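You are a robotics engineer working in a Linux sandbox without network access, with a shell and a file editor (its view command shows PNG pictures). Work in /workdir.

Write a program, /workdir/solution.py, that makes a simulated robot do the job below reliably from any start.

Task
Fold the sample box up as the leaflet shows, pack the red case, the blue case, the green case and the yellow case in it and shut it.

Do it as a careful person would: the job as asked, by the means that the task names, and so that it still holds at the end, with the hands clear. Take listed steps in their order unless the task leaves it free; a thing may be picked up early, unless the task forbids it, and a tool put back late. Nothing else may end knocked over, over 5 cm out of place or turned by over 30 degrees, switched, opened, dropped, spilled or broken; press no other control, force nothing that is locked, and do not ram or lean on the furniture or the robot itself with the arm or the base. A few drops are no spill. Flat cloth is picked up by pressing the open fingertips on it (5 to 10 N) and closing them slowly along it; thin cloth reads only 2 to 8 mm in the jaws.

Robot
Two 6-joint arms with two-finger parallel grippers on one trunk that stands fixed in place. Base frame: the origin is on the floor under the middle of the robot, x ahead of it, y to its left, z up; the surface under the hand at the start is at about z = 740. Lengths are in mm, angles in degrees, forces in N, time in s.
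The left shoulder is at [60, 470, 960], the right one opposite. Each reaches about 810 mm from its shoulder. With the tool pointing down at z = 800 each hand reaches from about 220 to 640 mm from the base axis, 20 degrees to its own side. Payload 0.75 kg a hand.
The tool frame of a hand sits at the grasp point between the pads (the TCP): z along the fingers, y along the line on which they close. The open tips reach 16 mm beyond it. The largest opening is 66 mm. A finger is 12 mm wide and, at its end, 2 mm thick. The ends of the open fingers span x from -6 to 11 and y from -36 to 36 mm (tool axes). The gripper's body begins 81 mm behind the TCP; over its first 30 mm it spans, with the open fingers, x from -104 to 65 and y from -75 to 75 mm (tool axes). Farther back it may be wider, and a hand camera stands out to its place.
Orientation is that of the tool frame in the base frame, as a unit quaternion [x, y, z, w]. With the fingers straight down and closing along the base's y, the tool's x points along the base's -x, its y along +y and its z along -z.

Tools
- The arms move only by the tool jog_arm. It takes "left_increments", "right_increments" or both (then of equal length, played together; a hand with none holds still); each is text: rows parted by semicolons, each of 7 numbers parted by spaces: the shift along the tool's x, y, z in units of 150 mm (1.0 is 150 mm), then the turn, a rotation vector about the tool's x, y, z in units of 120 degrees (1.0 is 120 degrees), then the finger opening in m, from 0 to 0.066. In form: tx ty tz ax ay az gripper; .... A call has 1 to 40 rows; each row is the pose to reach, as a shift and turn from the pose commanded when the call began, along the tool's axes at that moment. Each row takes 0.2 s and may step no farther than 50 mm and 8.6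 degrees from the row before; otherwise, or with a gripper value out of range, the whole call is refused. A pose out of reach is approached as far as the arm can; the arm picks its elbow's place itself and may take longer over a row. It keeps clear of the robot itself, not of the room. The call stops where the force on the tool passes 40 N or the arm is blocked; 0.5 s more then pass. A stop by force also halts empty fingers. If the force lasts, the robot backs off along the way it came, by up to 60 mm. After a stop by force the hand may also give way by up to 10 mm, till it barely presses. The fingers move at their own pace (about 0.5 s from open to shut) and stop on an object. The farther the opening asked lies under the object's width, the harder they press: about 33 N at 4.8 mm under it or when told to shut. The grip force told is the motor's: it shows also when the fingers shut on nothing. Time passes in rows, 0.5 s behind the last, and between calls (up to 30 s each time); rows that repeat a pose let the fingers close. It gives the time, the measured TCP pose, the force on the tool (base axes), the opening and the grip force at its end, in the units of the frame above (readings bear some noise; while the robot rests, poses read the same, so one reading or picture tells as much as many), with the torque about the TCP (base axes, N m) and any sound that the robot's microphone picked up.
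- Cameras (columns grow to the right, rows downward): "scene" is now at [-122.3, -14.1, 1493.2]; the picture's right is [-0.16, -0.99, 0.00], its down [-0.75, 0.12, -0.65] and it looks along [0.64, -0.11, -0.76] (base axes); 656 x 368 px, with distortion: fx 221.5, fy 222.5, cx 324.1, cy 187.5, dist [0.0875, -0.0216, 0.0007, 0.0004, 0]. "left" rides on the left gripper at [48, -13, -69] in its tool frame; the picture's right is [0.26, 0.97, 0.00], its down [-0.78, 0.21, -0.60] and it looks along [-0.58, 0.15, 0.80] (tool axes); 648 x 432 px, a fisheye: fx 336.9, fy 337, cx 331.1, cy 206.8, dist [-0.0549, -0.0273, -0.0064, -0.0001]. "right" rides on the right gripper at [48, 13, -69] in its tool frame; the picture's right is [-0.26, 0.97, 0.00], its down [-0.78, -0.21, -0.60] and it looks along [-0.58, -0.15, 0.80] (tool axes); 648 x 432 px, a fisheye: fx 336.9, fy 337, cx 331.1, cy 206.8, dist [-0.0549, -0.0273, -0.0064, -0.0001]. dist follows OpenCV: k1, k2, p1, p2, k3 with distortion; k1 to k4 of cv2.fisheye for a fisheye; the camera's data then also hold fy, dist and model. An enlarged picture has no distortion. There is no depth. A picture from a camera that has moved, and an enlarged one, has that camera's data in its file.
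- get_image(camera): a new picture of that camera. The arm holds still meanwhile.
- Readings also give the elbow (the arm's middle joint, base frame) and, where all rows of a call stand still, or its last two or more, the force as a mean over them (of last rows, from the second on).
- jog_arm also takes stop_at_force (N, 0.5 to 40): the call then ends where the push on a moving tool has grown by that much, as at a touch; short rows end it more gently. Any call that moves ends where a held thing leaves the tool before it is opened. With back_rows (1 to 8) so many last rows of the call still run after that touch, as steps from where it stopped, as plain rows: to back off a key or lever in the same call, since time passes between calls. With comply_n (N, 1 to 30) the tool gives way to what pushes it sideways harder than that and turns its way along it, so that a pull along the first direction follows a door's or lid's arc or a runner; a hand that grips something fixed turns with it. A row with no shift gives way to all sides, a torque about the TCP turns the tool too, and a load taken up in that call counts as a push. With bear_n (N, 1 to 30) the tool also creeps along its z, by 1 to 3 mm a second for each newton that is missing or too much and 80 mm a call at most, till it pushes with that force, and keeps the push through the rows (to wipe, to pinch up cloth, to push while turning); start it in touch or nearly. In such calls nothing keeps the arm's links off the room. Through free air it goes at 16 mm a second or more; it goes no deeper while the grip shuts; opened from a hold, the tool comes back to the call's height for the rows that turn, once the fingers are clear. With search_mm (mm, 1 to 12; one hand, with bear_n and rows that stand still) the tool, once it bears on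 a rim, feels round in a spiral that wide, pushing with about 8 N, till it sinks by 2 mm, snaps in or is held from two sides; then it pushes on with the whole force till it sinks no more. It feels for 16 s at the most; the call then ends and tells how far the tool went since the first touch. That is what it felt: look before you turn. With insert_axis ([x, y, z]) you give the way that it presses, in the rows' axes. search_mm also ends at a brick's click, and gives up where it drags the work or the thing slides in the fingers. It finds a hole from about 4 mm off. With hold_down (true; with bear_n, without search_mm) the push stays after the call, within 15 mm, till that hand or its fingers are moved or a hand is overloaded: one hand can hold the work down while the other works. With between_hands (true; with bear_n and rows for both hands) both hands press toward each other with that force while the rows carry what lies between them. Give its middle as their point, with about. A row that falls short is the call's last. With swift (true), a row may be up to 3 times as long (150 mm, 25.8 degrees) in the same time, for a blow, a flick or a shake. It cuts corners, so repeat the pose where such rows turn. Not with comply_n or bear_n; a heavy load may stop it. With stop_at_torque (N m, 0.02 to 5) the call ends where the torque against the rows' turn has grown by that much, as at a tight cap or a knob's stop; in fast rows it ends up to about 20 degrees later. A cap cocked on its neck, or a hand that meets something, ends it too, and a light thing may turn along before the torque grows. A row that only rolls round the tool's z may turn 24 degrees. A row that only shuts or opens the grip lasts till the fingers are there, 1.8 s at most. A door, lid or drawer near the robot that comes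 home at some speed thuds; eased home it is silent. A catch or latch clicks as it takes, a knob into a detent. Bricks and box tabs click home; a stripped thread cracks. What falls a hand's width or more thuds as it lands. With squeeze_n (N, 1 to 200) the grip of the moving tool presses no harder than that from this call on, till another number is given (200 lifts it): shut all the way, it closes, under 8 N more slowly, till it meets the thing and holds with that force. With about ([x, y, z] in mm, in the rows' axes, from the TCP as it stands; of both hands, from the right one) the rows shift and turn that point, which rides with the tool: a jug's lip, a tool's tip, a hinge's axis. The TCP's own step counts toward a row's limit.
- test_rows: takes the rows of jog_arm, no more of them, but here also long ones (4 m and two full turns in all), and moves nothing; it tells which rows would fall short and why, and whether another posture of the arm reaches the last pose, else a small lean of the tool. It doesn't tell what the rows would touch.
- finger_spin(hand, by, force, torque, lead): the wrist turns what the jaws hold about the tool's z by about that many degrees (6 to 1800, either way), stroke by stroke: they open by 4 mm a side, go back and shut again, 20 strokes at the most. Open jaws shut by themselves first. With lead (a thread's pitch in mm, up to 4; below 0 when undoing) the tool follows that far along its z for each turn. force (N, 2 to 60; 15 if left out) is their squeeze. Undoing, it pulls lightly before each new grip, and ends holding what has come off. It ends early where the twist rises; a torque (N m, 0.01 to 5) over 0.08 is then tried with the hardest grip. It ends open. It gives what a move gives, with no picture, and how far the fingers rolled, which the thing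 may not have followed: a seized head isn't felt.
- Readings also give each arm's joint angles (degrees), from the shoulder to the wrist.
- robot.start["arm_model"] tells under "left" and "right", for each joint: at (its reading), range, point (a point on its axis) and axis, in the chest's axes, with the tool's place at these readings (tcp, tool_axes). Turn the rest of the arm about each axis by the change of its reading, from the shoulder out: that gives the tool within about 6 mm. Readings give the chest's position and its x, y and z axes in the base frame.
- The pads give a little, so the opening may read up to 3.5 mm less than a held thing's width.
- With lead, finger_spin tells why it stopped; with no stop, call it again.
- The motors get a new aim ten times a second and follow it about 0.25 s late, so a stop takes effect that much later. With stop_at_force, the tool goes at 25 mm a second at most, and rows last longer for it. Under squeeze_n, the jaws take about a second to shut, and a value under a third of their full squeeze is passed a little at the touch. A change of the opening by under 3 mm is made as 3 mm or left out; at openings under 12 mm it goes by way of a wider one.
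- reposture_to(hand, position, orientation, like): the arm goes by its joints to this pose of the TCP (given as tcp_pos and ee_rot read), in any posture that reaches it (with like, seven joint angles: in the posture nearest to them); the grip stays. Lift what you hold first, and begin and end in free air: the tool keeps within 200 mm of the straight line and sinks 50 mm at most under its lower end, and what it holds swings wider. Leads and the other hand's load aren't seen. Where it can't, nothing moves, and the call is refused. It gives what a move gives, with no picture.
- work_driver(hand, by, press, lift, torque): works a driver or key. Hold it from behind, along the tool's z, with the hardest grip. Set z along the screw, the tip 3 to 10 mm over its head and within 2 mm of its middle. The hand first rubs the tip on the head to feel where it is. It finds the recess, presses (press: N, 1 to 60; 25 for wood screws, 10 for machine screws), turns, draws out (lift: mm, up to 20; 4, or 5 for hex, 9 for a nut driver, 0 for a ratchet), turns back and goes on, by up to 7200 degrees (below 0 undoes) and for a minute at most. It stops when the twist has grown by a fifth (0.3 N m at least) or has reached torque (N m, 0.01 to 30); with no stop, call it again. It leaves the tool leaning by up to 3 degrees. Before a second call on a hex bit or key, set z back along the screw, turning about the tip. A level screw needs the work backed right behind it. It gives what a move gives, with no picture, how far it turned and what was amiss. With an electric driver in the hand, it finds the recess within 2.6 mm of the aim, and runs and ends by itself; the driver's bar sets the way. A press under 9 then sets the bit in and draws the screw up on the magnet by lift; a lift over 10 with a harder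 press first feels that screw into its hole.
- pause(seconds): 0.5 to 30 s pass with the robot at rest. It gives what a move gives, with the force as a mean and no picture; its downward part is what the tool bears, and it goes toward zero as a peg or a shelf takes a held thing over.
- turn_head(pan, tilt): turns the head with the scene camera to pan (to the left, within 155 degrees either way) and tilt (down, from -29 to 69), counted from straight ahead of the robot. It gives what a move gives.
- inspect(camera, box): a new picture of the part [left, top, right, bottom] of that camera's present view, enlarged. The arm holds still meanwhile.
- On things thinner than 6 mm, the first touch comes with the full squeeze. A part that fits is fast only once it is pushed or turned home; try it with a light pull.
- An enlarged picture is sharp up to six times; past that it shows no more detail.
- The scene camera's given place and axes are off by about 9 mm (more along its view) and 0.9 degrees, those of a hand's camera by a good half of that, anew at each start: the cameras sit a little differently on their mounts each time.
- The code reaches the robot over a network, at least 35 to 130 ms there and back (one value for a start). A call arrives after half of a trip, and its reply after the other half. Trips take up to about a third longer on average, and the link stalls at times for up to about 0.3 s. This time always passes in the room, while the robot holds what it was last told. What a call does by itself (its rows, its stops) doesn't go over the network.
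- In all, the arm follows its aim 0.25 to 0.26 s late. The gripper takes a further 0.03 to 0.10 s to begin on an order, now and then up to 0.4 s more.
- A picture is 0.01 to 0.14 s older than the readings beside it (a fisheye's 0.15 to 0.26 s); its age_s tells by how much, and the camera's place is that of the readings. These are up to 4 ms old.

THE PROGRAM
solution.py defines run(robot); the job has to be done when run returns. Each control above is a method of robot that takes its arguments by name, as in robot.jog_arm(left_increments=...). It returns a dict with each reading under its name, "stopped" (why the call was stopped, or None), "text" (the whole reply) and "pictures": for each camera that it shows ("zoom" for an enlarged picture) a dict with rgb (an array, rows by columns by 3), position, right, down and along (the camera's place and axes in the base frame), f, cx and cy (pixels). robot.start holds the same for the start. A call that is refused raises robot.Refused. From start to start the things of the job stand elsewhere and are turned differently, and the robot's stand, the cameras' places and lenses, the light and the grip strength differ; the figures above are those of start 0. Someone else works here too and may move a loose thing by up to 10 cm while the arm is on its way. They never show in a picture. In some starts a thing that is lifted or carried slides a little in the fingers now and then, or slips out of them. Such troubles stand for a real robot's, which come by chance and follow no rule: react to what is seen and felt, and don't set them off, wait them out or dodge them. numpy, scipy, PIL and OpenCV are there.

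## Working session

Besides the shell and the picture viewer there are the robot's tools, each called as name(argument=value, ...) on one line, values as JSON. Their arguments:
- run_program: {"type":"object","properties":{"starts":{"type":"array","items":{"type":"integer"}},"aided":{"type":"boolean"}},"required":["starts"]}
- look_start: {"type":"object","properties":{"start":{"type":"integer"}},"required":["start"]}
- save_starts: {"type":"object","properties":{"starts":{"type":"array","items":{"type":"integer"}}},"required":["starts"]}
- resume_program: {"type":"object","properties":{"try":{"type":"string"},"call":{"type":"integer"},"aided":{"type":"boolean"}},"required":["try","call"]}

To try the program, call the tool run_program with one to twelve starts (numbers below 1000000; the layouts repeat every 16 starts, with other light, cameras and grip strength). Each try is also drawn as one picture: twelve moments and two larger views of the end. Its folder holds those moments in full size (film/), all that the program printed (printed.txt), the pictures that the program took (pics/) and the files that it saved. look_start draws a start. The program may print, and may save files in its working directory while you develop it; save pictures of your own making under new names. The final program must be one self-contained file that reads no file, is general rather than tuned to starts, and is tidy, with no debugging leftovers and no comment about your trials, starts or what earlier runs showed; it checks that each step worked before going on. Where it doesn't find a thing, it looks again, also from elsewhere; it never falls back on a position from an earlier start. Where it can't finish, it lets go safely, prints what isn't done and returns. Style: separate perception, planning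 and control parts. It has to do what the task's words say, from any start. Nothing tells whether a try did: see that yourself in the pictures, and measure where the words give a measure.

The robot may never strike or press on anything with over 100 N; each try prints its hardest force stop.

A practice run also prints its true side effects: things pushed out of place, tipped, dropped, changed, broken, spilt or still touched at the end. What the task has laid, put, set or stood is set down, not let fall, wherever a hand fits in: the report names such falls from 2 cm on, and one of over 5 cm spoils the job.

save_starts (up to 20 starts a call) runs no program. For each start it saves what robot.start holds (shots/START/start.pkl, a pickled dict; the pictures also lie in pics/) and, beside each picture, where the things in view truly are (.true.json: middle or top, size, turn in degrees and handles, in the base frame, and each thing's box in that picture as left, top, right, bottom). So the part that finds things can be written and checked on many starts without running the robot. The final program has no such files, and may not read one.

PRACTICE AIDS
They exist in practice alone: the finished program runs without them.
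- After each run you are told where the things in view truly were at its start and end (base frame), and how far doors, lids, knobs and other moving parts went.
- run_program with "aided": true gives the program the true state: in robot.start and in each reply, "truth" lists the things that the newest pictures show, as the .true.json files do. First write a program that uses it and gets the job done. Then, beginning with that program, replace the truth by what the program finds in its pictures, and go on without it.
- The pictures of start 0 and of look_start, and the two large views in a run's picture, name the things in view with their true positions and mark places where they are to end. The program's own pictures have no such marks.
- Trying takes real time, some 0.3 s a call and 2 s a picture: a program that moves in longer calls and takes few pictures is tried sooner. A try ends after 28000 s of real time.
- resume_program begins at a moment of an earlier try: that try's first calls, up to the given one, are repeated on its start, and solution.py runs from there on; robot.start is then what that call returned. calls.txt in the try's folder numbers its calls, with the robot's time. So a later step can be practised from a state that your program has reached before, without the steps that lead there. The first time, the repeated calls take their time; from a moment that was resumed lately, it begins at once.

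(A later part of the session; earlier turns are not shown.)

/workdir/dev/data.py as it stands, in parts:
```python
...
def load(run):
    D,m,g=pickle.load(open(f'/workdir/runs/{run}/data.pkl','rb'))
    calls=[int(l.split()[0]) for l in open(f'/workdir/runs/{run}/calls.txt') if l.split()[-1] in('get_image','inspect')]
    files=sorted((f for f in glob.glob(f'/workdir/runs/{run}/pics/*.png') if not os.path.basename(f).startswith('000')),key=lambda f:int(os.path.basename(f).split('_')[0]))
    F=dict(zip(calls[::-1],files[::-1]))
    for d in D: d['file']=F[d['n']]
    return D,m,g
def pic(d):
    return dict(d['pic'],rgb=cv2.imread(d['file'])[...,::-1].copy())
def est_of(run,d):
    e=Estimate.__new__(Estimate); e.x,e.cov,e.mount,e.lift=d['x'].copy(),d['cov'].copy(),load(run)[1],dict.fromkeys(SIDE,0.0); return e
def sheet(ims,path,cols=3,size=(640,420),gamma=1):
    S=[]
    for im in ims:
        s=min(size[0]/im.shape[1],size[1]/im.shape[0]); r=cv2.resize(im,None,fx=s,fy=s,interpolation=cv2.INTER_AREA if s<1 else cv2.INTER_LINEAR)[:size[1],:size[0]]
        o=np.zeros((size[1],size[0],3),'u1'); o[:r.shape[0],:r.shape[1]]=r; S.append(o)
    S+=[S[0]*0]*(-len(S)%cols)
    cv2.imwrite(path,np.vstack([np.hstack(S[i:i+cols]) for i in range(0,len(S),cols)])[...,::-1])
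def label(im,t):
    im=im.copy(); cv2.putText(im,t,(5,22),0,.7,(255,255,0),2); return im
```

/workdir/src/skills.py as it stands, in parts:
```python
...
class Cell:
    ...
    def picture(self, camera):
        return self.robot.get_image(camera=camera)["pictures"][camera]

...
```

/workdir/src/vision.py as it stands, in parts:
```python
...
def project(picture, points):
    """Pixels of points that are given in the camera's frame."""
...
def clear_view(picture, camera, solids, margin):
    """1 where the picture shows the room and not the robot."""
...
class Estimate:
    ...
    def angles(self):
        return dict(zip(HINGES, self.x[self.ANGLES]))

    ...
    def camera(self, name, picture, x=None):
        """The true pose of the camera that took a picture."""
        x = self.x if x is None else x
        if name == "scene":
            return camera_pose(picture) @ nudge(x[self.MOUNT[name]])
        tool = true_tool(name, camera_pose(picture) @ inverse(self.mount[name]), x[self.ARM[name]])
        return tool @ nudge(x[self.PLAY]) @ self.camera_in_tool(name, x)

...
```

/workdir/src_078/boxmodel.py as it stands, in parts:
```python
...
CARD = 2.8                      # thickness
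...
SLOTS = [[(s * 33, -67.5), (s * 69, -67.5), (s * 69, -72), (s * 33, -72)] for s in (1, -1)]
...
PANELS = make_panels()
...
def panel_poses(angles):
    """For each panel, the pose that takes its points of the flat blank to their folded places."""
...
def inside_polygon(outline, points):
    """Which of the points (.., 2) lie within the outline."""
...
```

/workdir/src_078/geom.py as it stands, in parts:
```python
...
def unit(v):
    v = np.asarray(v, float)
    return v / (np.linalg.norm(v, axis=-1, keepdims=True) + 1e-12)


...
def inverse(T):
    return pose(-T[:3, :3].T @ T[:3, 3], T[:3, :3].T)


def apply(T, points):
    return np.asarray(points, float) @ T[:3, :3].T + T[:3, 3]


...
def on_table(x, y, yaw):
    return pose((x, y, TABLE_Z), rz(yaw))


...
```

View /workdir/s.png

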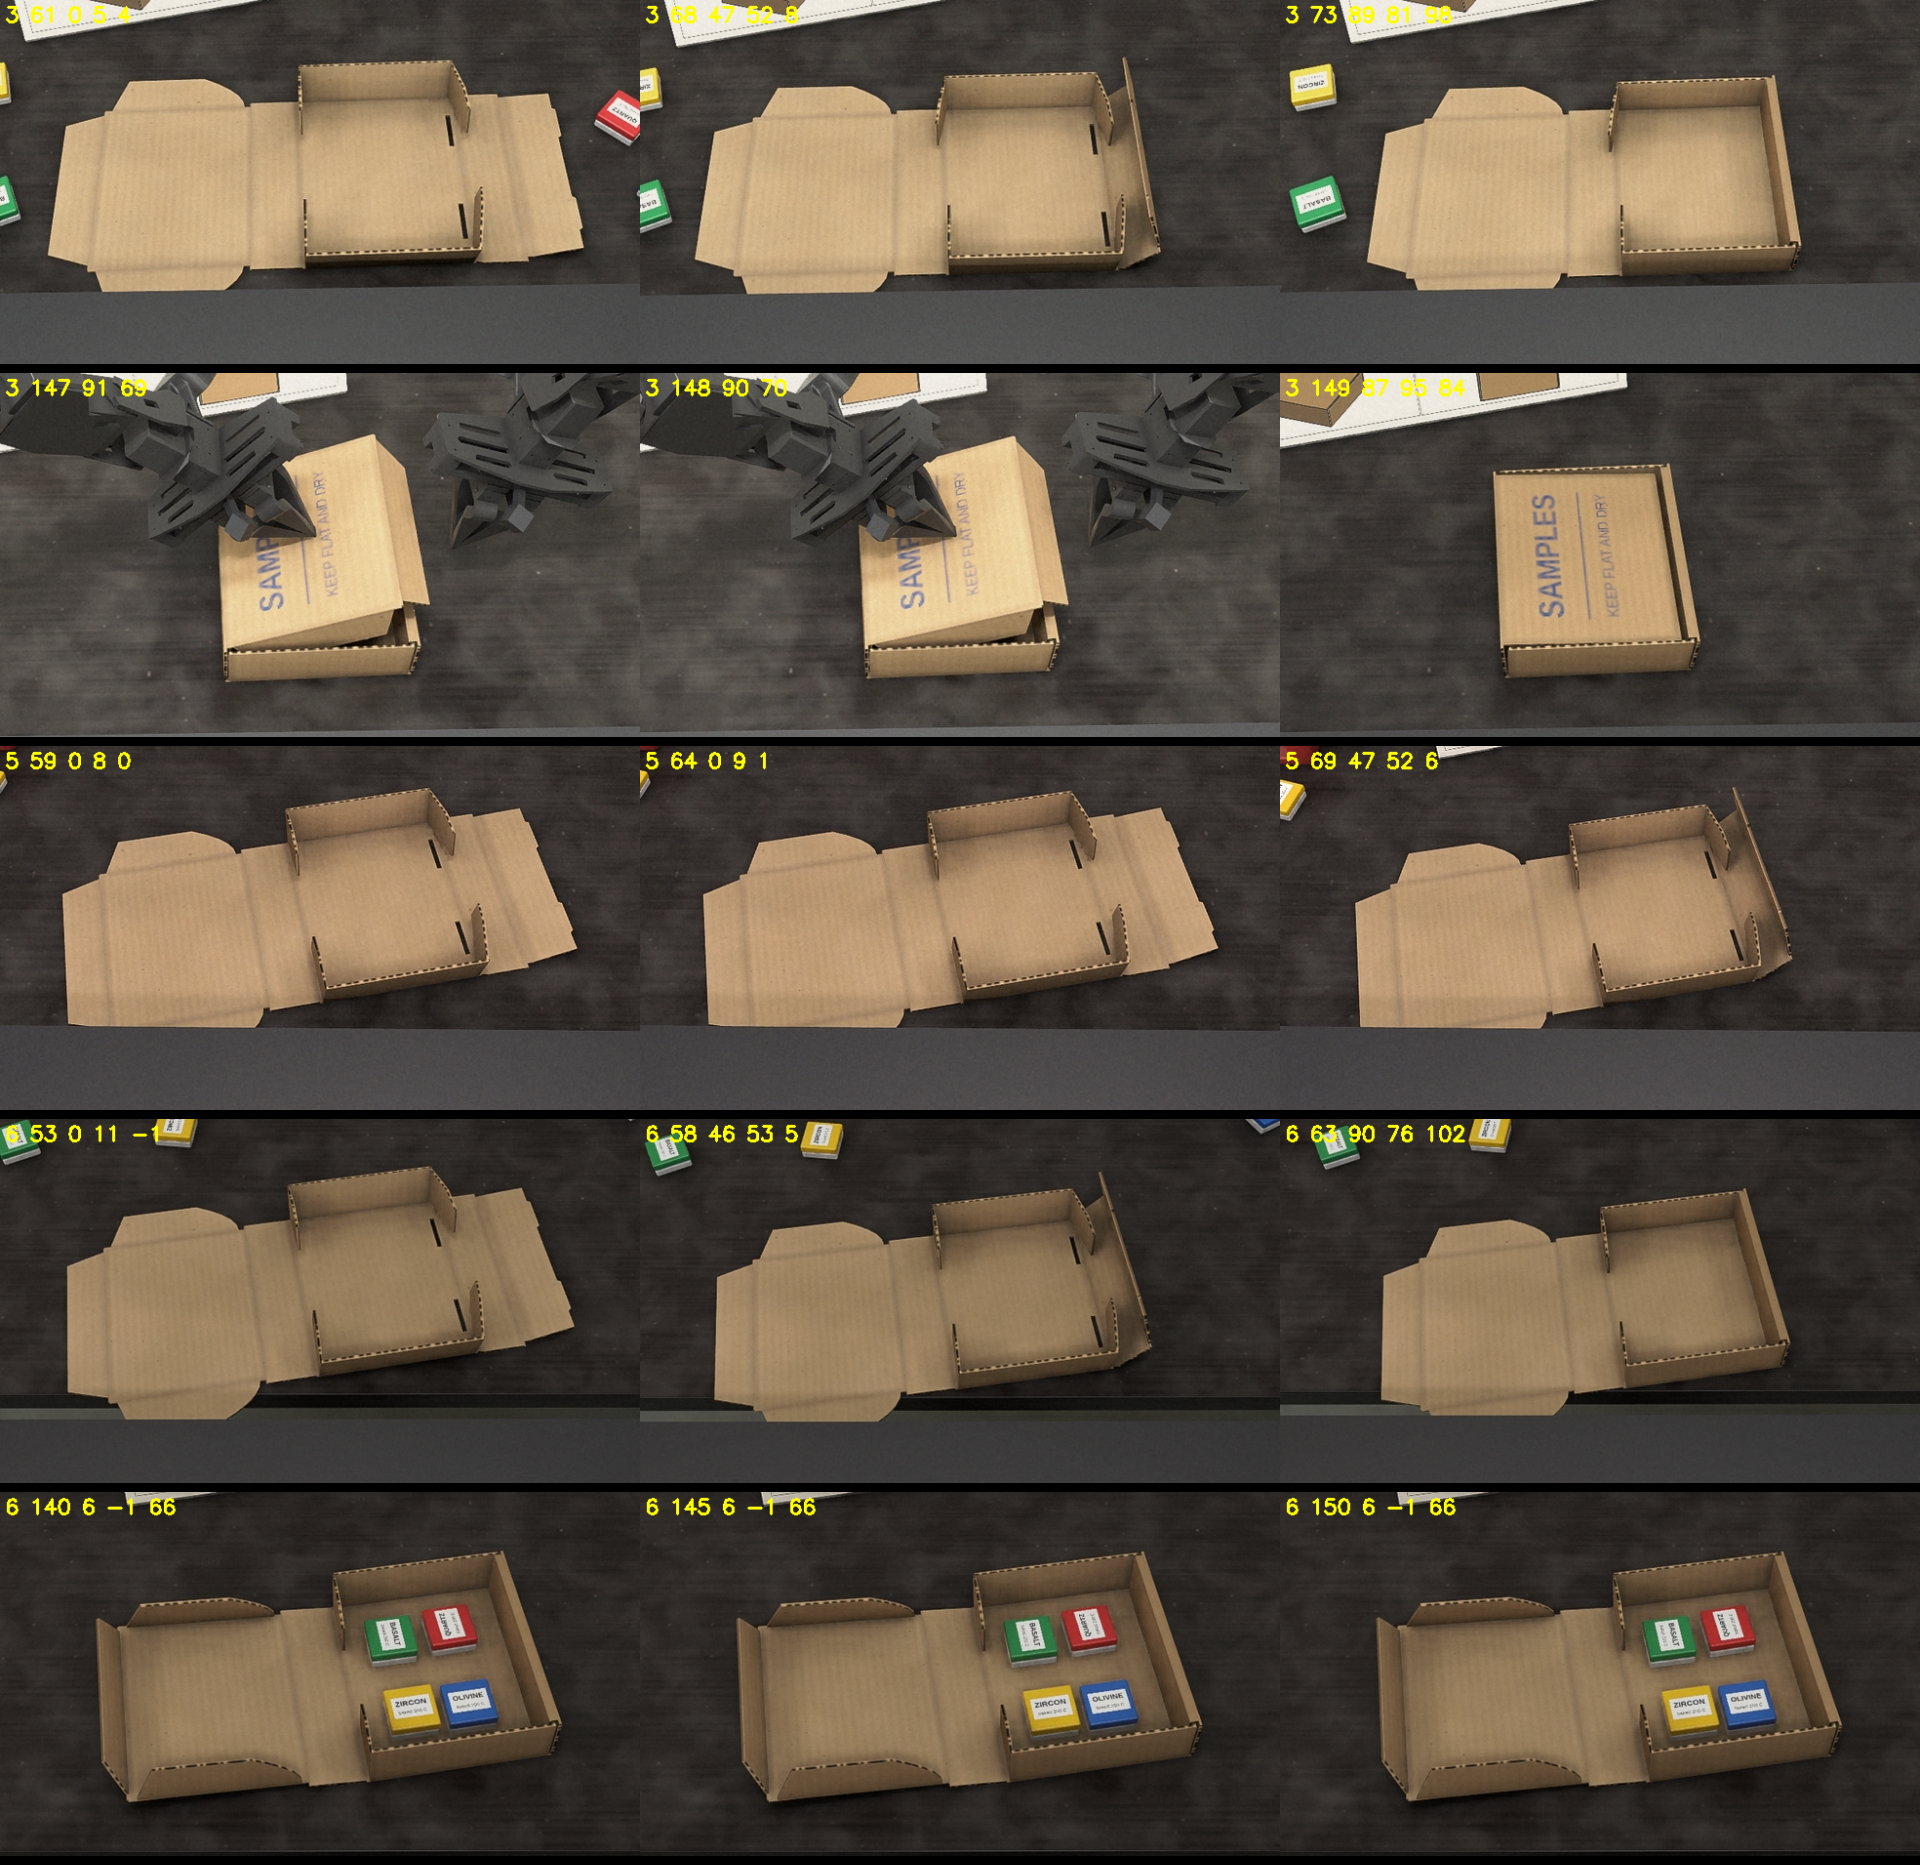

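```bash
cd /workdir; cat > src/track.py <<'E'
from vision import *


def make_corners():
    """All corners of the outlines at both faces of the card: their panel's number and place, and for
    each side of an outline its corner numbers, its outward normal and the hinge that it lies on, if any."""
    panel, corners, sides = [], [], []
    for number, (name, (parent, _, _, outline)) in enumerate(PANELS.items()):
        first, count = len(corners), len(outline)
        corners += [(*p, z) for z in (0, CARD) for p in outline]
        panel += [number] * 2 * count
        for i in range(count):
            j = (i + 1) % count
            middle, n = (outline[i] + outline[j]) / 2, unit(outline[j] - outline[i])[::-1] * (1, -1)
            n = -n if inside_polygon(outline, middle + 0.3 * n) else n
            beside = [other for other in PANELS if inside_polygon(PANELS[other][3], middle + 1.8 * n)]
            hinge = next((name if other == parent else other for other in beside if other == parent or PANELS[other][0] == name), None)
            sides.append((number, first + vec(i, j, j + count, i + count).astype(int), (*n, 0), hinge))
    return np.array(panel), np.array(corners), sides


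CORNER_PANEL, CORNER_AT, SIDES = make_corners()
SIDE_PANEL, SIDE_CORNERS, SIDE_NORMAL = (np.array([side[k] for side in SIDES]) for k in range(3))
FIRST_CORNER = np.searchsorted(CORNER_PANEL, range(len(PANELS) + 1))
SIDES_OF = [np.flatnonzero(SIDE_PANEL == k) for k in range(len(PANELS))]


def painting_order(points, pixels, stack, facing):
    """The panels from the hindmost on. facing: for each, 1 if its inner face is seen, else -1."""
    first = FIRST_CORNER[:-1]
    height = (points @ stack[:, :3, 2].T - (stack[:, :3, 2] * stack[:, :3, 3]).sum(1) - CARD / 2) * facing
    behind, before = np.maximum.reduceat(height, first) < 3.2, np.minimum.reduceat(height, first) > -3.2
    low, high = np.minimum.reduceat(pixels, first), np.maximum.reduceat(pixels, first)
    hides = ~behind & ~before.T & (low[:, None] < high).all(2) & (high[:, None] > low).all(2)
    order, left = [], list(np.argsort(-np.add.reduceat(points[:, 2], first) / np.diff(FIRST_CORNER)))
    count = hides.sum(1)
    while left:
        order.append(min(left, key=count.__getitem__))
        left.remove(order[-1])
        count = count - hides[:, order[-1]]
    return order


def draw_box(picture, to_camera, angles, shape, scale):
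    """An image with two channels: where the picture would show card, and where edges."""
    stack = to_camera @ np.array(list(panel_poses(angles).values()))
    points = np.einsum("nij,nj->ni", stack[CORNER_PANEL, :3, :3], CORNER_AT) + stack[CORNER_PANEL, :3, 3]
    pixels = np.rint(((project(picture, points) + 0.5) * scale - 0.5) * 16).astype(np.int32)
    facing = -np.sign((stack[:, :3, 2] * points[FIRST_CORNER[:-1]]).sum(1))
    turned = (np.einsum("nij,nj->ni", stack[SIDE_PANEL, :3, :3], SIDE_NORMAL) * points[SIDE_CORNERS[:, 0]]).sum(1) < 0
    image = np.zeros((*shape, 2), np.uint8)
    for k in painting_order(points, pixels, stack, facing):
        near = slice(2, 4) if facing[k] > 0 else slice(0, 2)
        cv2.fillPoly(image, [pixels[SIDE_CORNERS[SIDES_OF[k], 3 * (facing[k] > 0)]]], (255, 0), cv2.LINE_AA, 4)
        for i in SIDES_OF[k]:
            hinge = SIDES[i][3]
            edge = 255 if hinge is None else min(abs(angles[hinge]), 90) * (0.7 if facing[k] > 0 else 1.8)
            if turned[i]:
                cv2.fillConvexPoly(image, pixels[SIDE_CORNERS[i]], (255, 255 * (hinge is None)), cv2.LINE_AA, 4)
            if edge > 20:
                cv2.line(image, *pixels[SIDE_CORNERS[i, near]].tolist(), (255, edge), 1, cv2.LINE_AA, 4)
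        if k == 0 and facing[0] > 0:
            for slot in SLOTS:
                at = project(picture, apply(stack[0], np.c_[slot, np.full(4, CARD)]))
                cv2.fillConvexPoly(image, np.rint(((at + 0.5) * scale - 0.5) * 16).astype(np.int32), (0, 255), cv2.LINE_AA, 4)
    return image


def card_evidence(rgb, clear):
    """For each pixel, how much it speaks for card (and not the table), and for an edge."""
    rgb = cv2.GaussianBlur(rgb.astype("f4"), (0, 0), 0.6)
    hue, saturation, value = cv2.split(cv2.cvtColor(rgb, cv2.COLOR_RGB2HSV))
    brown = (np.abs(hue - 31) < 15) & (saturation < 0.66)
    lit = np.percentile(value[brown & (saturation > 0.3) & (clear > 0)], 80)
    other = ((value > 0.7 * lit) & (saturation < 0.17)) | ((value > 0.3 * lit) & (saturation > 0.33) & ~brown)
    known = cv2.erode(clear * ~other, np.ones((5, 5), np.uint8))
    card = np.clip((saturation - 0.29) / 0.08, -1, 1) * known
    slope = np.hypot(cv2.Sobel(value, -1, 1, 0), cv2.Sobel(value, -1, 0, 1)) / 8 / (cv2.dilate(value, np.ones((5, 5))) + 0.2 * lit)
    return np.dstack([card, (slope / (slope + 0.05) - 0.35) * known]).astype("f4")
E
cat > dev/t2.py <<'E'
from data import *
from track import *
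import time
ims=[]
for run,k in (('086_start3',68),('086_start3',148),('086_start6',140),('086_start0',63)):
    D,m,g=load(run); d=D[k]; p=pic(d); e=est_of(run,D[k+1]); cam=e.camera('scene',p)
    clear=clear_view(p,cam,d['solids'],3)
    ev=card_evidence(p['rgb']*g['scene'],clear)
    t=time.time()
    for _ in range(20): im=draw_box(p,inverse(cam)@e.box,{**e.angles,**d['angles']},clear.shape,1)
    print((time.time()-t)/20)
    ims+=[np.dstack([((ev[...,0]+1)*127).astype('u1')]*3),np.dstack([np.clip((ev[...,1]+.35)*255,0,255).astype('u1')]*3),np.dstack([im[...,1],np.clip((ev[...,1]+.35)*255,0,255).astype('u1'),im[...,0]//2])]
sheet(ims,'/workdir/s.png',size=(656,373))
E
cd dev; python3 t2.py
```

```text
0.0010086774826049804
0.0010168313980102538
0.0010699748992919922
0.001155543327331543
```

View /workdir/s.png

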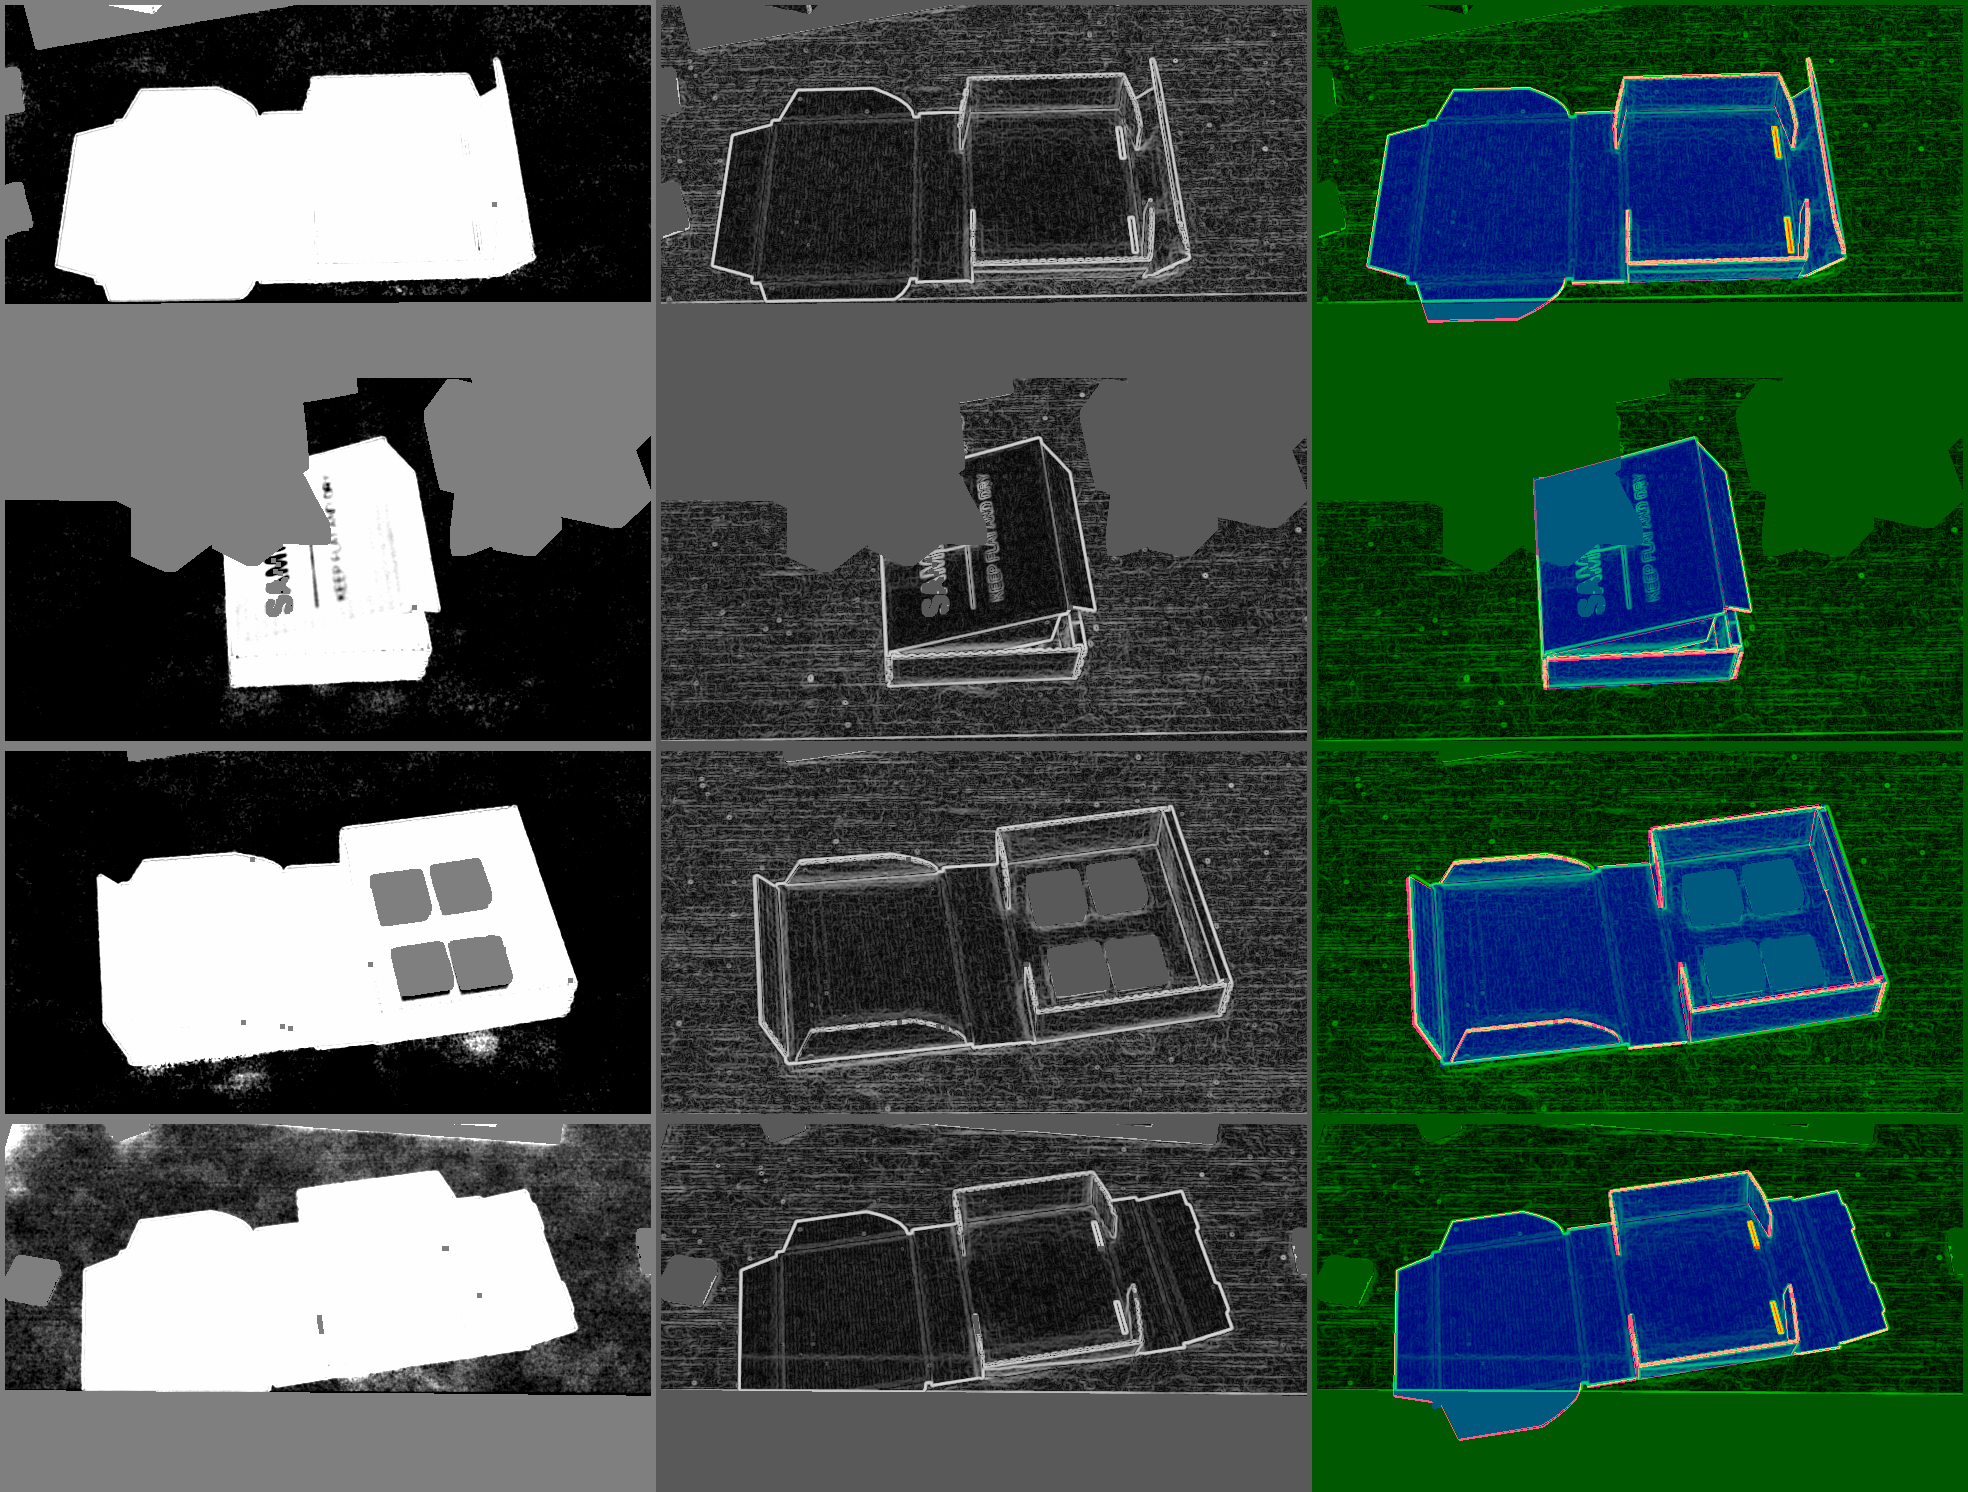

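```bash
cd /workdir; cat > dev/t3.py <<'E'
from data import *
from track import *
ims=[]
for run in ('086_start0','086_start3','086_start5','086_start6','076_start1','076_start2','072_start10','074_start10','076_start0'):
    D,m,g=load(run); H=np.zeros((2,200,200))
    for k in range(0,len(D)-1):
        d=D[k]
        if d['cam']!='scene' or D[k+1]['cam']=='scene' or k%2: continue
        p=pic(d); e=est_of(run,D[k+1]); cam=e.camera('scene',p)
        clear=clear_view(p,cam,d['solids'],8)
        im=draw_box(p,inverse(cam)@e.box,{**e.angles,**d['angles']},clear.shape,1)
        M=(im[...,0]>128).astype('u1')
        ins=(cv2.erode(M,np.ones((7,7)))>0)&(clear>0); out=(cv2.dilate(M,np.ones((7,7)))==0)&(cv2.dilate(M,np.ones((61,61)))>0)&(clear>0)
        rgb=cv2.GaussianBlur((p['rgb']*g['scene']).astype('f4'),(0,0),.6)
        h,s,v=cv2.split(cv2.cvtColor(rgb,cv2.COLOR_RGB2HSV))
        if ins.sum()<1000: continue
        lit=np.percentile(v[ins],75)
        for j,mm in enumerate((ins,out)): H[j]+=np.histogram2d(s[mm],v[mm]/lit,200,((0,1),(0,1.5)))[0]
    I=np.log1p(H)/np.log1p(H.max())*255
    im=cv2.resize(np.dstack([I[0],I[1],I[1]*0]).astype('u1'),(600,400),interpolation=cv2.INTER_NEAREST)
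    im[::40]=80; im[:,::40]=80
    ims.append(label(im,run))
sheet(ims,'/workdir/s.png',size=(600,400))
E
cd dev; python3 t3.py
```

```text
(no output)
```

View /workdir/s.png

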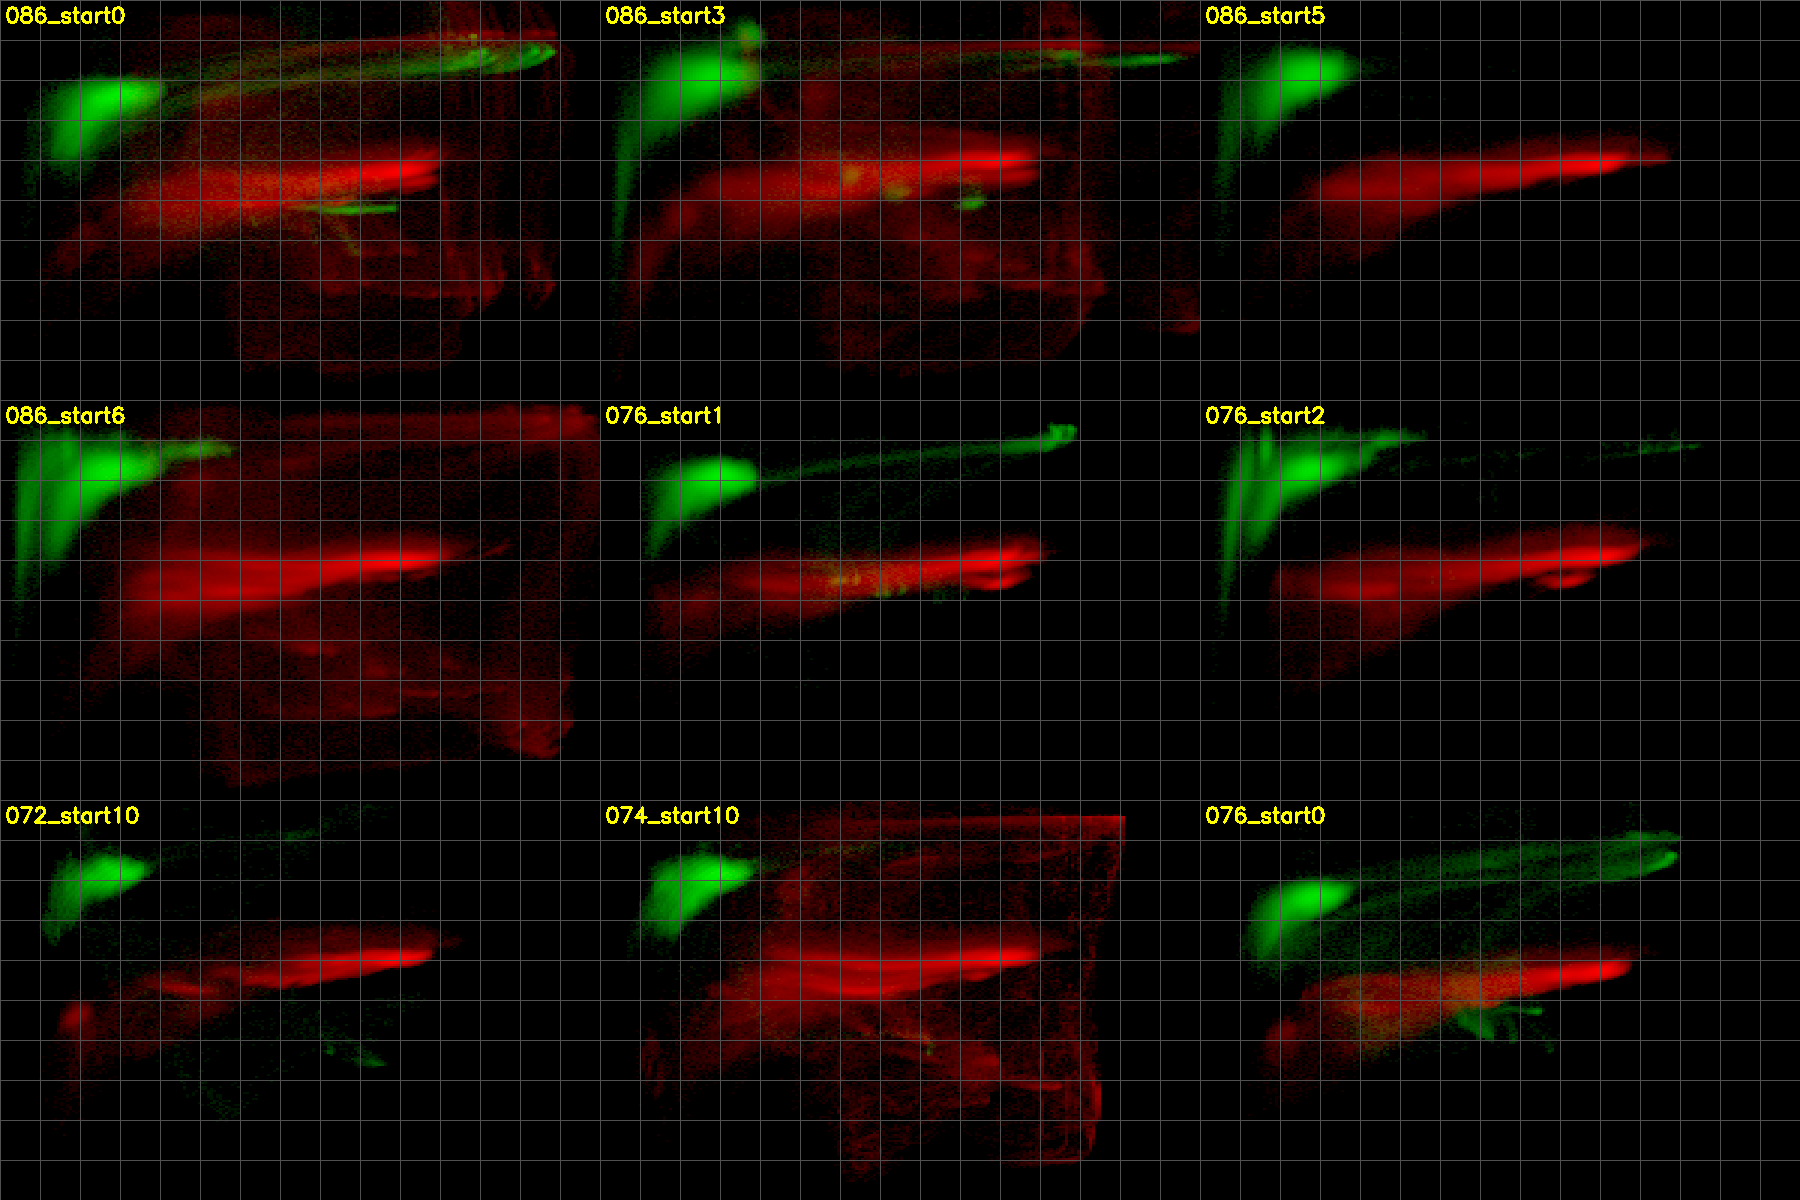

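```bash
cd /workdir; python3 - <<'E'
s=open('src/track.py').read()
s=s[:s.index('def card_evidence')]+'''def card_evidence(rgb, clear):
    """For each pixel, how much it speaks for card (and not the table), and for an edge."""
    rgb = cv2.GaussianBlur(rgb.astype("f4"), (0, 0), 0.6)
    hue, saturation, value = cv2.split(cv2.cvtColor(rgb, cv2.COLOR_RGB2HSV))
    brown = (np.abs(hue - 31) < 15) & (saturation < 0.7)
    lit = np.percentile(value[brown & (saturation > 0.34) & (clear > 0)], 85)
    other = ((value > 0.55 * lit) & (saturation < 0.22)) | ((value > 0.35 * lit) & (saturation > 0.33) & ~brown)
    known, around = cv2.erode(clear * ~other, np.ones((3, 3), np.uint8)), np.ones((5, 5))
    tone = (rgb[..., 0] - rgb[..., 2]) / lit
    least = np.median(tone[(value < 0.4 * lit) & (known > 0)]) + 0.04
    low, high = cv2.erode(tone, around), cv2.dilate(tone, around)
    card = np.where(low < least, (tone - np.maximum(least, (low + high) / 2)) / np.maximum((high - low) / 2, 0.03), 1)
    slope = np.hypot(cv2.Sobel(value, -1, 1, 0), cv2.Sobel(value, -1, 0, 1)) / 8 / (cv2.dilate(value, around) + 0.3 * lit)
    return (np.dstack([np.clip(card, -1, 1), P["we"] * (slope / (slope + P["g0"]) - P["tau"])]) * known[..., None]).astype("f4")


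P = dict(we=3.0, g0=0.05, tau=0.3, jump=60, stiff=2.0)


def shift_of(**parts):
    return vec(0, 0, 0, *(parts.get(hinge, 0) for hinge in HINGES))


HINGE_RANGE = {hinge: (-30, 140) if "ear" in hinge else (-4, 125) for hinge in HINGES}
POSE_STEPS = np.eye(3, 3 + len(HINGES)) * vec(1, 1, 0.4)[:, None]
HINGE_STEPS = np.array([shift_of(**{hinge: 0.4 if hinge in ("back", "lid") else 1.3}) for hinge in HINGES]
                       + [shift_of(front=1, top=-1), shift_of(top=4, inner=-4), shift_of(back=1, lid=-1.3), shift_of(lid=0.4, flap=-1.5)])
LOWEST, HIGHEST = (vec(*[bound] * 3, *(HINGE_RANGE[hinge][k] for hinge in HINGES)) for k, bound in enumerate((-1e4, 1e4)))


class BoxFit:
    """Finds the state of the box (x, y, yaw, hinge angles) whose drawing agrees best with a picture."""

    def __init__(self, picture, camera, evidence, before):
        self.picture, self.from_base, self.before = picture, inverse(camera), before
        self.evidence = {1: evidence / 255}
        self.evidence[0.5] = 4 * cv2.resize(self.evidence[1], None, fx=0.5, fy=0.5, interpolation=cv2.INTER_AREA)
        self.count = 0

    def draw(self, state, scale=1):
        return draw_box(self.picture, self.from_base @ on_table(*state[:3]), dict(zip(HINGES, state[3:])),
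                        self.evidence[scale].shape[:2], scale)

    def score(self, state, scale):
        self.count += 1
        change = np.minimum(P["stiff"] * np.abs(state - self.before)[3:], P["jump"]).sum()
        return np.dot(self.draw(state, scale).ravel().astype("f4"), self.evidence[scale].ravel()) - change

    def climb(self, state, steps, sizes, scale):
        best = self.score(state, scale)
        for size, step in itertools.product(sizes, steps):
            for sign in (size, -size):
                start = best
                while True:
                    trial = np.clip(state + sign * step, LOWEST, HIGHEST)
                    score = self.score(trial, scale)
                    if score <= best:
                        break
                    state, best = trial, score
                if best > start:
                    break
        return state

    def best(self, states, scale):
        return max(states, key=lambda state: self.score(state, scale))

    def scan(self, state, hinge):
        step = shift_of(**{hinge: 1})
        return self.best([state] + [state + (angle - state @ step) * step for angle in np.arange(*HINGE_RANGE[hinge], 4)], 0.5)

    def solve(self, guesses, hinges):
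        state = self.best([self.climb(guess, POSE_STEPS, (24, 8, 3), 0.5) for guess in guesses], 0.5)
        for hinge in hinges:
            state = self.scan(state, hinge)
        steps = np.vstack([POSE_STEPS, HINGE_STEPS[np.abs(HINGE_STEPS) @ (np.abs(state) + 9 * shift_of(**dict.fromkeys(hinges, 1))) > 2]])
        return self.climb(self.climb(state, steps, (3, 1.5), 0.5), steps, (1.5, 0.8, 0.4, 0.4), 1)


ROLLED = {"front": 89, "top": 89, "inner": 90, "front ear+": 90, "front ear-": 90, "side+": 88, "side-": 88}
LID_IN = {"back": 89, "back ear+": 90, "back ear-": 90, "wing+": 91, "wing-": 91}
STAGES = {"side": [20, 80], "ear": [85], "wing": [22, 95], "flap": [22, 65],
          "front": [dict(front=0, top=8, inner=4), dict(front=48, top=52, inner=10), dict(front=70, top=60, inner=60), ROLLED],
          "back": [dict(back=6, lid=0), dict(back=40, lid=0), dict(back=55, lid=45), dict(LID_IN, lid=68), dict(LID_IN, lid=92, flap=84)]}


def likely_states(state, hinge):
    """The state as it was, and as work on a hinge may have left it."""
    stages = next((stages for key, stages in STAGES.items() if hinge.rstrip("+-").endswith(key)), [])
    angles = dict(zip(HINGES, state[3:]))
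    return [state] + [vec(*state[:3], *{**angles, **(stage if isinstance(stage, dict) else {hinge: stage})}.values()) for stage in stages]
'''
open('src/track.py','w').write(s)
E
cat > dev/t4.py <<'E'
from data import *
from track import *
import track,time
from multiprocessing import Pool
cv2.setNumThreads(1)
RUNS=['086_start0','086_start3','086_start5','086_start6','076_start1','076_start2','072_start10','073_start10','074_start10']
def one(run):
    D,m,g=load(run); out=[]; state=None
    for k,d in enumerate(D):
        if d['cam']!='scene': continue
        e=est_of(run,D[0]); T=vec(*d['box']['centre'][:2],d['box']['yaw'],*[d['angles'].get(h,0) for h in HINGES])
        if state is None: state=e.x[42:].copy(); bias=state[:3]-T[:3]
        if d['hand'] and ONLY: continue
        if not d['hinges'] and not d['hand'] and np.abs(d['x'][42:44]-state[:2]).max()>15: state[:3]=d['x'][42:45]
        p=pic(d); cam=e.camera('scene',p); t=time.time()
        clear=clear_view(p,cam,d['solids'],3)
        F=BoxFit(p,cam,card_evidence(p['rgb']*g['scene'],clear),state)
        hs=d['hinges']
        new=F.solve(likely_states(state,hs[0]) if hs else [state],hs)
        T[:3]+=bias
        out.append((run,k,hs,d['hand'],new,T,time.time()-t,F.count,F.score(new,1)-F.score(T,1))); state=new.copy()
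    return out
ONLY=True
if __name__=='__main__':
    for a in sys.argv[1:]:
        k,v=a.split('='); 
        if k=='all': ONLY=False
        else: P[k]=float(v)
    R=sum(Pool(2).map(one,RUNS,1),[])
    pickle.dump(R,open('t4.pkl','wb'))
    N=['x','y','yaw']+HINGES
    for run,k,hs,hand,new,T,t,n,ds in R:
        if hs:
            E=dict(zip(N,zip(new,T))); E['ti']=tuple(a+b for a,b in zip(E['top'],E['inner']))
            bad=[h for h in list(hs)+['ti']*('top' in hs) if abs(E[h][0]-E[h][1])>3 and h not in('top','inner')]
            if bad or np.abs(new-T)[:2].max()>4: print(run,k,(new-T)[:3],' '.join('%s %.0f/%.0f'%(h,*E[h]) for h in hs),round(ds))
    E=np.array([r[4]-r[5] for r in R])
    print(len(R),'t',np.mean([r[6] for r in R]),np.mean([r[7] for r in R]))
    print(' '.join('%s %.1f/%.0f'%(n,np.sqrt(np.mean(E[:,i]**2)),np.abs(E[:,i]).max()) for i,n in enumerate(N)))
E
cd dev; export OMP_NUM_THREADS=1 OPENBLAS_NUM_THREADS=1; time python3 t4.py
```

```text
086_start0 8 [-0.4  0.3 -0.4] side+ 48/20 250
086_start0 63 [ 1.  -0.3  0. ] front -4/-0 top 12/6 inner 7/6 552
086_start0 69 [ 0.7 -0.3  0.3] front 52/48 top 63/50 inner -1/17 1453
086_start0 131 [-0.9 -1.  -1. ] wing+ 80/5 1141
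086_start0 134 [-0.1 -0.2  0.2] wing+ 60/30 1213
086_start0 157 [ 0.8 -1.2  0.2] back 37/40 lid 5/0 flap 61/62 919
086_start0 165 [-0.2 -1.   0.2] back 87/87 lid 99/95 flap 67/84 898
086_start3 5 [ 0.3  0.  -0.2] side+ 18/23 88
086_start3 61 [ 1.3 -0.2 -0.3] front -3/-0 top 11/5 inner 3/4 820
086_start3 92 [ 2.  -0.4  0.5] wing- 10/4 1125
086_start3 118 [ 0.9 -0.9 -0.8] wing+ 61/28 3558
086_start3 123 [ 2.5 -0.9 -0.9] wing+ 106/102 4541
086_start3 126 [ 1.5 -1.1 -0.9] flap 21/25 3877
086_start3 131 [ 2.5 -2.1 -0.3] flap 63/67 2713
086_start3 136 [ 3.5 -1.7 -1.1] back -3/5 lid 7/-1 flap 59/66 2787
086_start3 141 [ 3.5 -0.7 -0.5] back 35/40 lid 7/-0 flap 65/65 2243
086_start3 149 [ 1.6  1.4 -0.8] back 90/87 lid 96/95 flap 125/84 1155
086_start5 2 [-0.2 -1.4  0.4] side+ 8/12 784
086_start5 7 [ 0.  -0.6  0.2] side+ 43/28 78
086_start6 12 [ 0.6  0.6 -0.1] side+ 14/19 416
086_start6 82 [ 1.7 -0.5  0.3] wing- 7/2 668
086_start6 99 [ 0.6  0.7 -0.5] wing+ 1/4 1848
086_start6 102 [ 1.6 -0.8 -0.5] wing+ 66/29 1054
086_start6 110 [ 1.2 -0.6 -0.4] flap 20/26 393
086_start6 130 [ 3.2 -1.6  0.2] back 4/6 lid 3/-1 flap 62/66 1892
086_start6 145 [ 1.9 -2.6 -0.1] back 6/6 lid 1/-1 flap 62/66 2590
086_start6 150 [ 1.9 -2.2  0.9] back 7/6 lid -1/-1 flap 63/66 591
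076_start1 5 [ 0.2 -1.7 -0.6] side+ 16/20 1125
076_start1 26 [ 0.3 -0.6  0.3] side- 78/81 648
076_start1 66 [ 1.2 -1.4  0.4] front -4/-0 top 11/10 inner 4/0 870
076_start1 71 [-0.1 -2.4  0.3] front 54/51 top 47/54 inner 71/58 874
076_start1 76 [-0.1 -2.1 -0.1] front 52/49 top 46/54 inner 71/59 2045
076_start1 96 [-0.1 -1.9 -0.3] front 55/51 top 42/54 inner 70/59 1522
076_start1 101 [-0.6 -1.5 -0.7] front 54/51 top 43/54 inner 68/59 2577
076_start1 111 [-1.2 -2.1  0.2] front 54/51 top 43/54 inner 69/59 1352
076_start2 15 [-0.5 -1.   0.3] side+ 18/23 1002
076_start2 56 [ 1.5 -1.3 -0.4] front -3/-0 top 10/4 inner 4/7 1826
076_start2 62 [ 1.2 -0.9  0.2] front 53/51 top 81/55 inner 24/57 915
076_start2 67 [ 0.6 -1.3 -0.2] front 52/51 top 98/54 inner 2/57 1577
076_start2 72 [ 0.3 -1.1 -0.4] front 51/51 top 99/53 inner 4/58 1284
076_start2 77 [-0.7 -1.3 -0.2] front 52/51 top 100/53 inner 1/58 611
076_start2 82 [ 0.4 -1.5 -0. ] front 54/51 top 98/53 inner 1/58 825
076_start2 87 [ 0.4 -1.7 -0.4] front 53/51 top 95/54 inner 5/57 1454
076_start2 92 [ 0.7 -1.3  0.2] front 53/51 top 96/54 inner 5/57 799
076_start2 97 [ 0.1 -1.3 -0.8] front 53/51 top 95/54 inner 6/57 1804
076_start2 102 [ 1.6 -0.9  0.1] front 51/51 top 100/54 inner 2/57 1297
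072_start10 13 [ 0.8 -0.5 -0. ] side+ 70/66 359
074_start10 9 [ 1.1 -1.9  0.3] front 93/89 top 75/80 inner 102/99 1069
074_start10 12 [ 0.7 -1.9  0.3] front 93/89 top 77/89 inner 100/90 1156
074_start10 28 [-0.6 -2.  -0.7] wing- 6/1 2818
074_start10 37 [ 1.1 -0.5 -0.2] wing- 4/0 1833
074_start10 43 [ 0.1 -2.   0.2] wing- 10/5 936
074_start10 56 [-0.6 -1.4 -0.8] wing- 91/94 2244
074_start10 59 [ 0.4 -1.4  0. ] wing+ 13/16 1145
074_start10 72 [ 0.9 -4.4  0.3] flap 64/69 1118
074_start10 77 [ 0.9 -4.4 -0.3] back 2/6 lid 3/-1 flap 62/68 1619
074_start10 90 [-0.5 -1.2 -0.5] back 87/87 lid 98/95 flap 74/85 1016
277 t 0.26043535483873276 249.91335740072202
x 1.2/3 y 1.1/4 yaw 0.5/1 front 1.6/5 top 10.7/47 inner 11.9/57 back 0.7/8 lid 0.9/8 flap 2.9/41 side+ 3.1/28 front ear+ 4.5/9 back ear+ 1.4/4 wing+ 5.8/75 side- 2.4/11 front ear- 4.4/20 back ear- 1.4/7 wing- 1.4/6
real	0m43.714s
user	1m13.969s
sys	0m1.195s
```

```bash
cd /workdir; python3 - <<'E'
import cv2,numpy as np
rng=np.random.default_rng(0)
for lt in (cv2.LINE_AA,cv2.LINE_8):
  for f in (cv2.fillPoly,cv2.fillConvexPoly):
    r=[]
    for k in range(200):
        a=rng.uniform(0,6.28); c=rng.uniform(90,110,2); R=np.array([[np.cos(a),-np.sin(a)],[np.sin(a),np.cos(a)]])
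        P=np.array([[-50,-50],[50,-50],[50,50],[-50,50]])@R+c
        im=np.zeros((200,200,2),'u1'); q=np.rint(P*16).astype('i4'); f(im,[q] if f is cv2.fillPoly else q,(255,0),lt,4)
        m=im[...,0]/255; Y,X=np.mgrid[:200,:200]
        r.append(((m.sum()-1e4)/400,(m*X).sum()/m.sum()-c[0],(m*Y).sum()/m.sum()-c[1]))
    print(lt,f.__name__,np.mean(r,0).round(2),np.std(r,0).round(2))
im=np.zeros((9,30,2),'u1'); cv2.line(im,(16,64),(400,64),(255,255),1,cv2.LINE_AA,4); print(im[:,10,0],cv2.__version__)
E
ls runs/00[4-9]*/pics/*zoom.json | head -3; grep -l '"camera": "left"\|left' runs/0*/pics/*zoom.json 2>/dev/null | head -3; cat $(ls runs/086_start0/pics/*zoom.json | head -1)
```

```text
16 fillPoly [ 0.45 -0.4   0.04] [0.09 0.1  0.14]
16 fillConvexPoly [ 0.45 -0.31 -0.26] [0.09 0.13 0.1 ]
8 fillPoly [0.46 0.02 0.02] [0.11 0.16 0.14]
8 fillConvexPoly [0.48 0.   0.01] [0.06 0.07 0.09]
[  0   0   0   0 255   0   0   0   0] 4.12.0
runs/005_start7/pics/007_zoom.json
runs/005_start7/pics/011_zoom.json
runs/005_start7/pics/015_zoom.json
{"position": [-127.6, -0.1, 1485.1], "right": [-0.0008, -1.0, 0.0], "down": [-0.8195, 0.0007, -0.5731], "along": [0.5731, -0.0005, -0.8195], "f": 781.8, "cx": 374.8, "cy": 107.0, "age_s": 0.032}
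```

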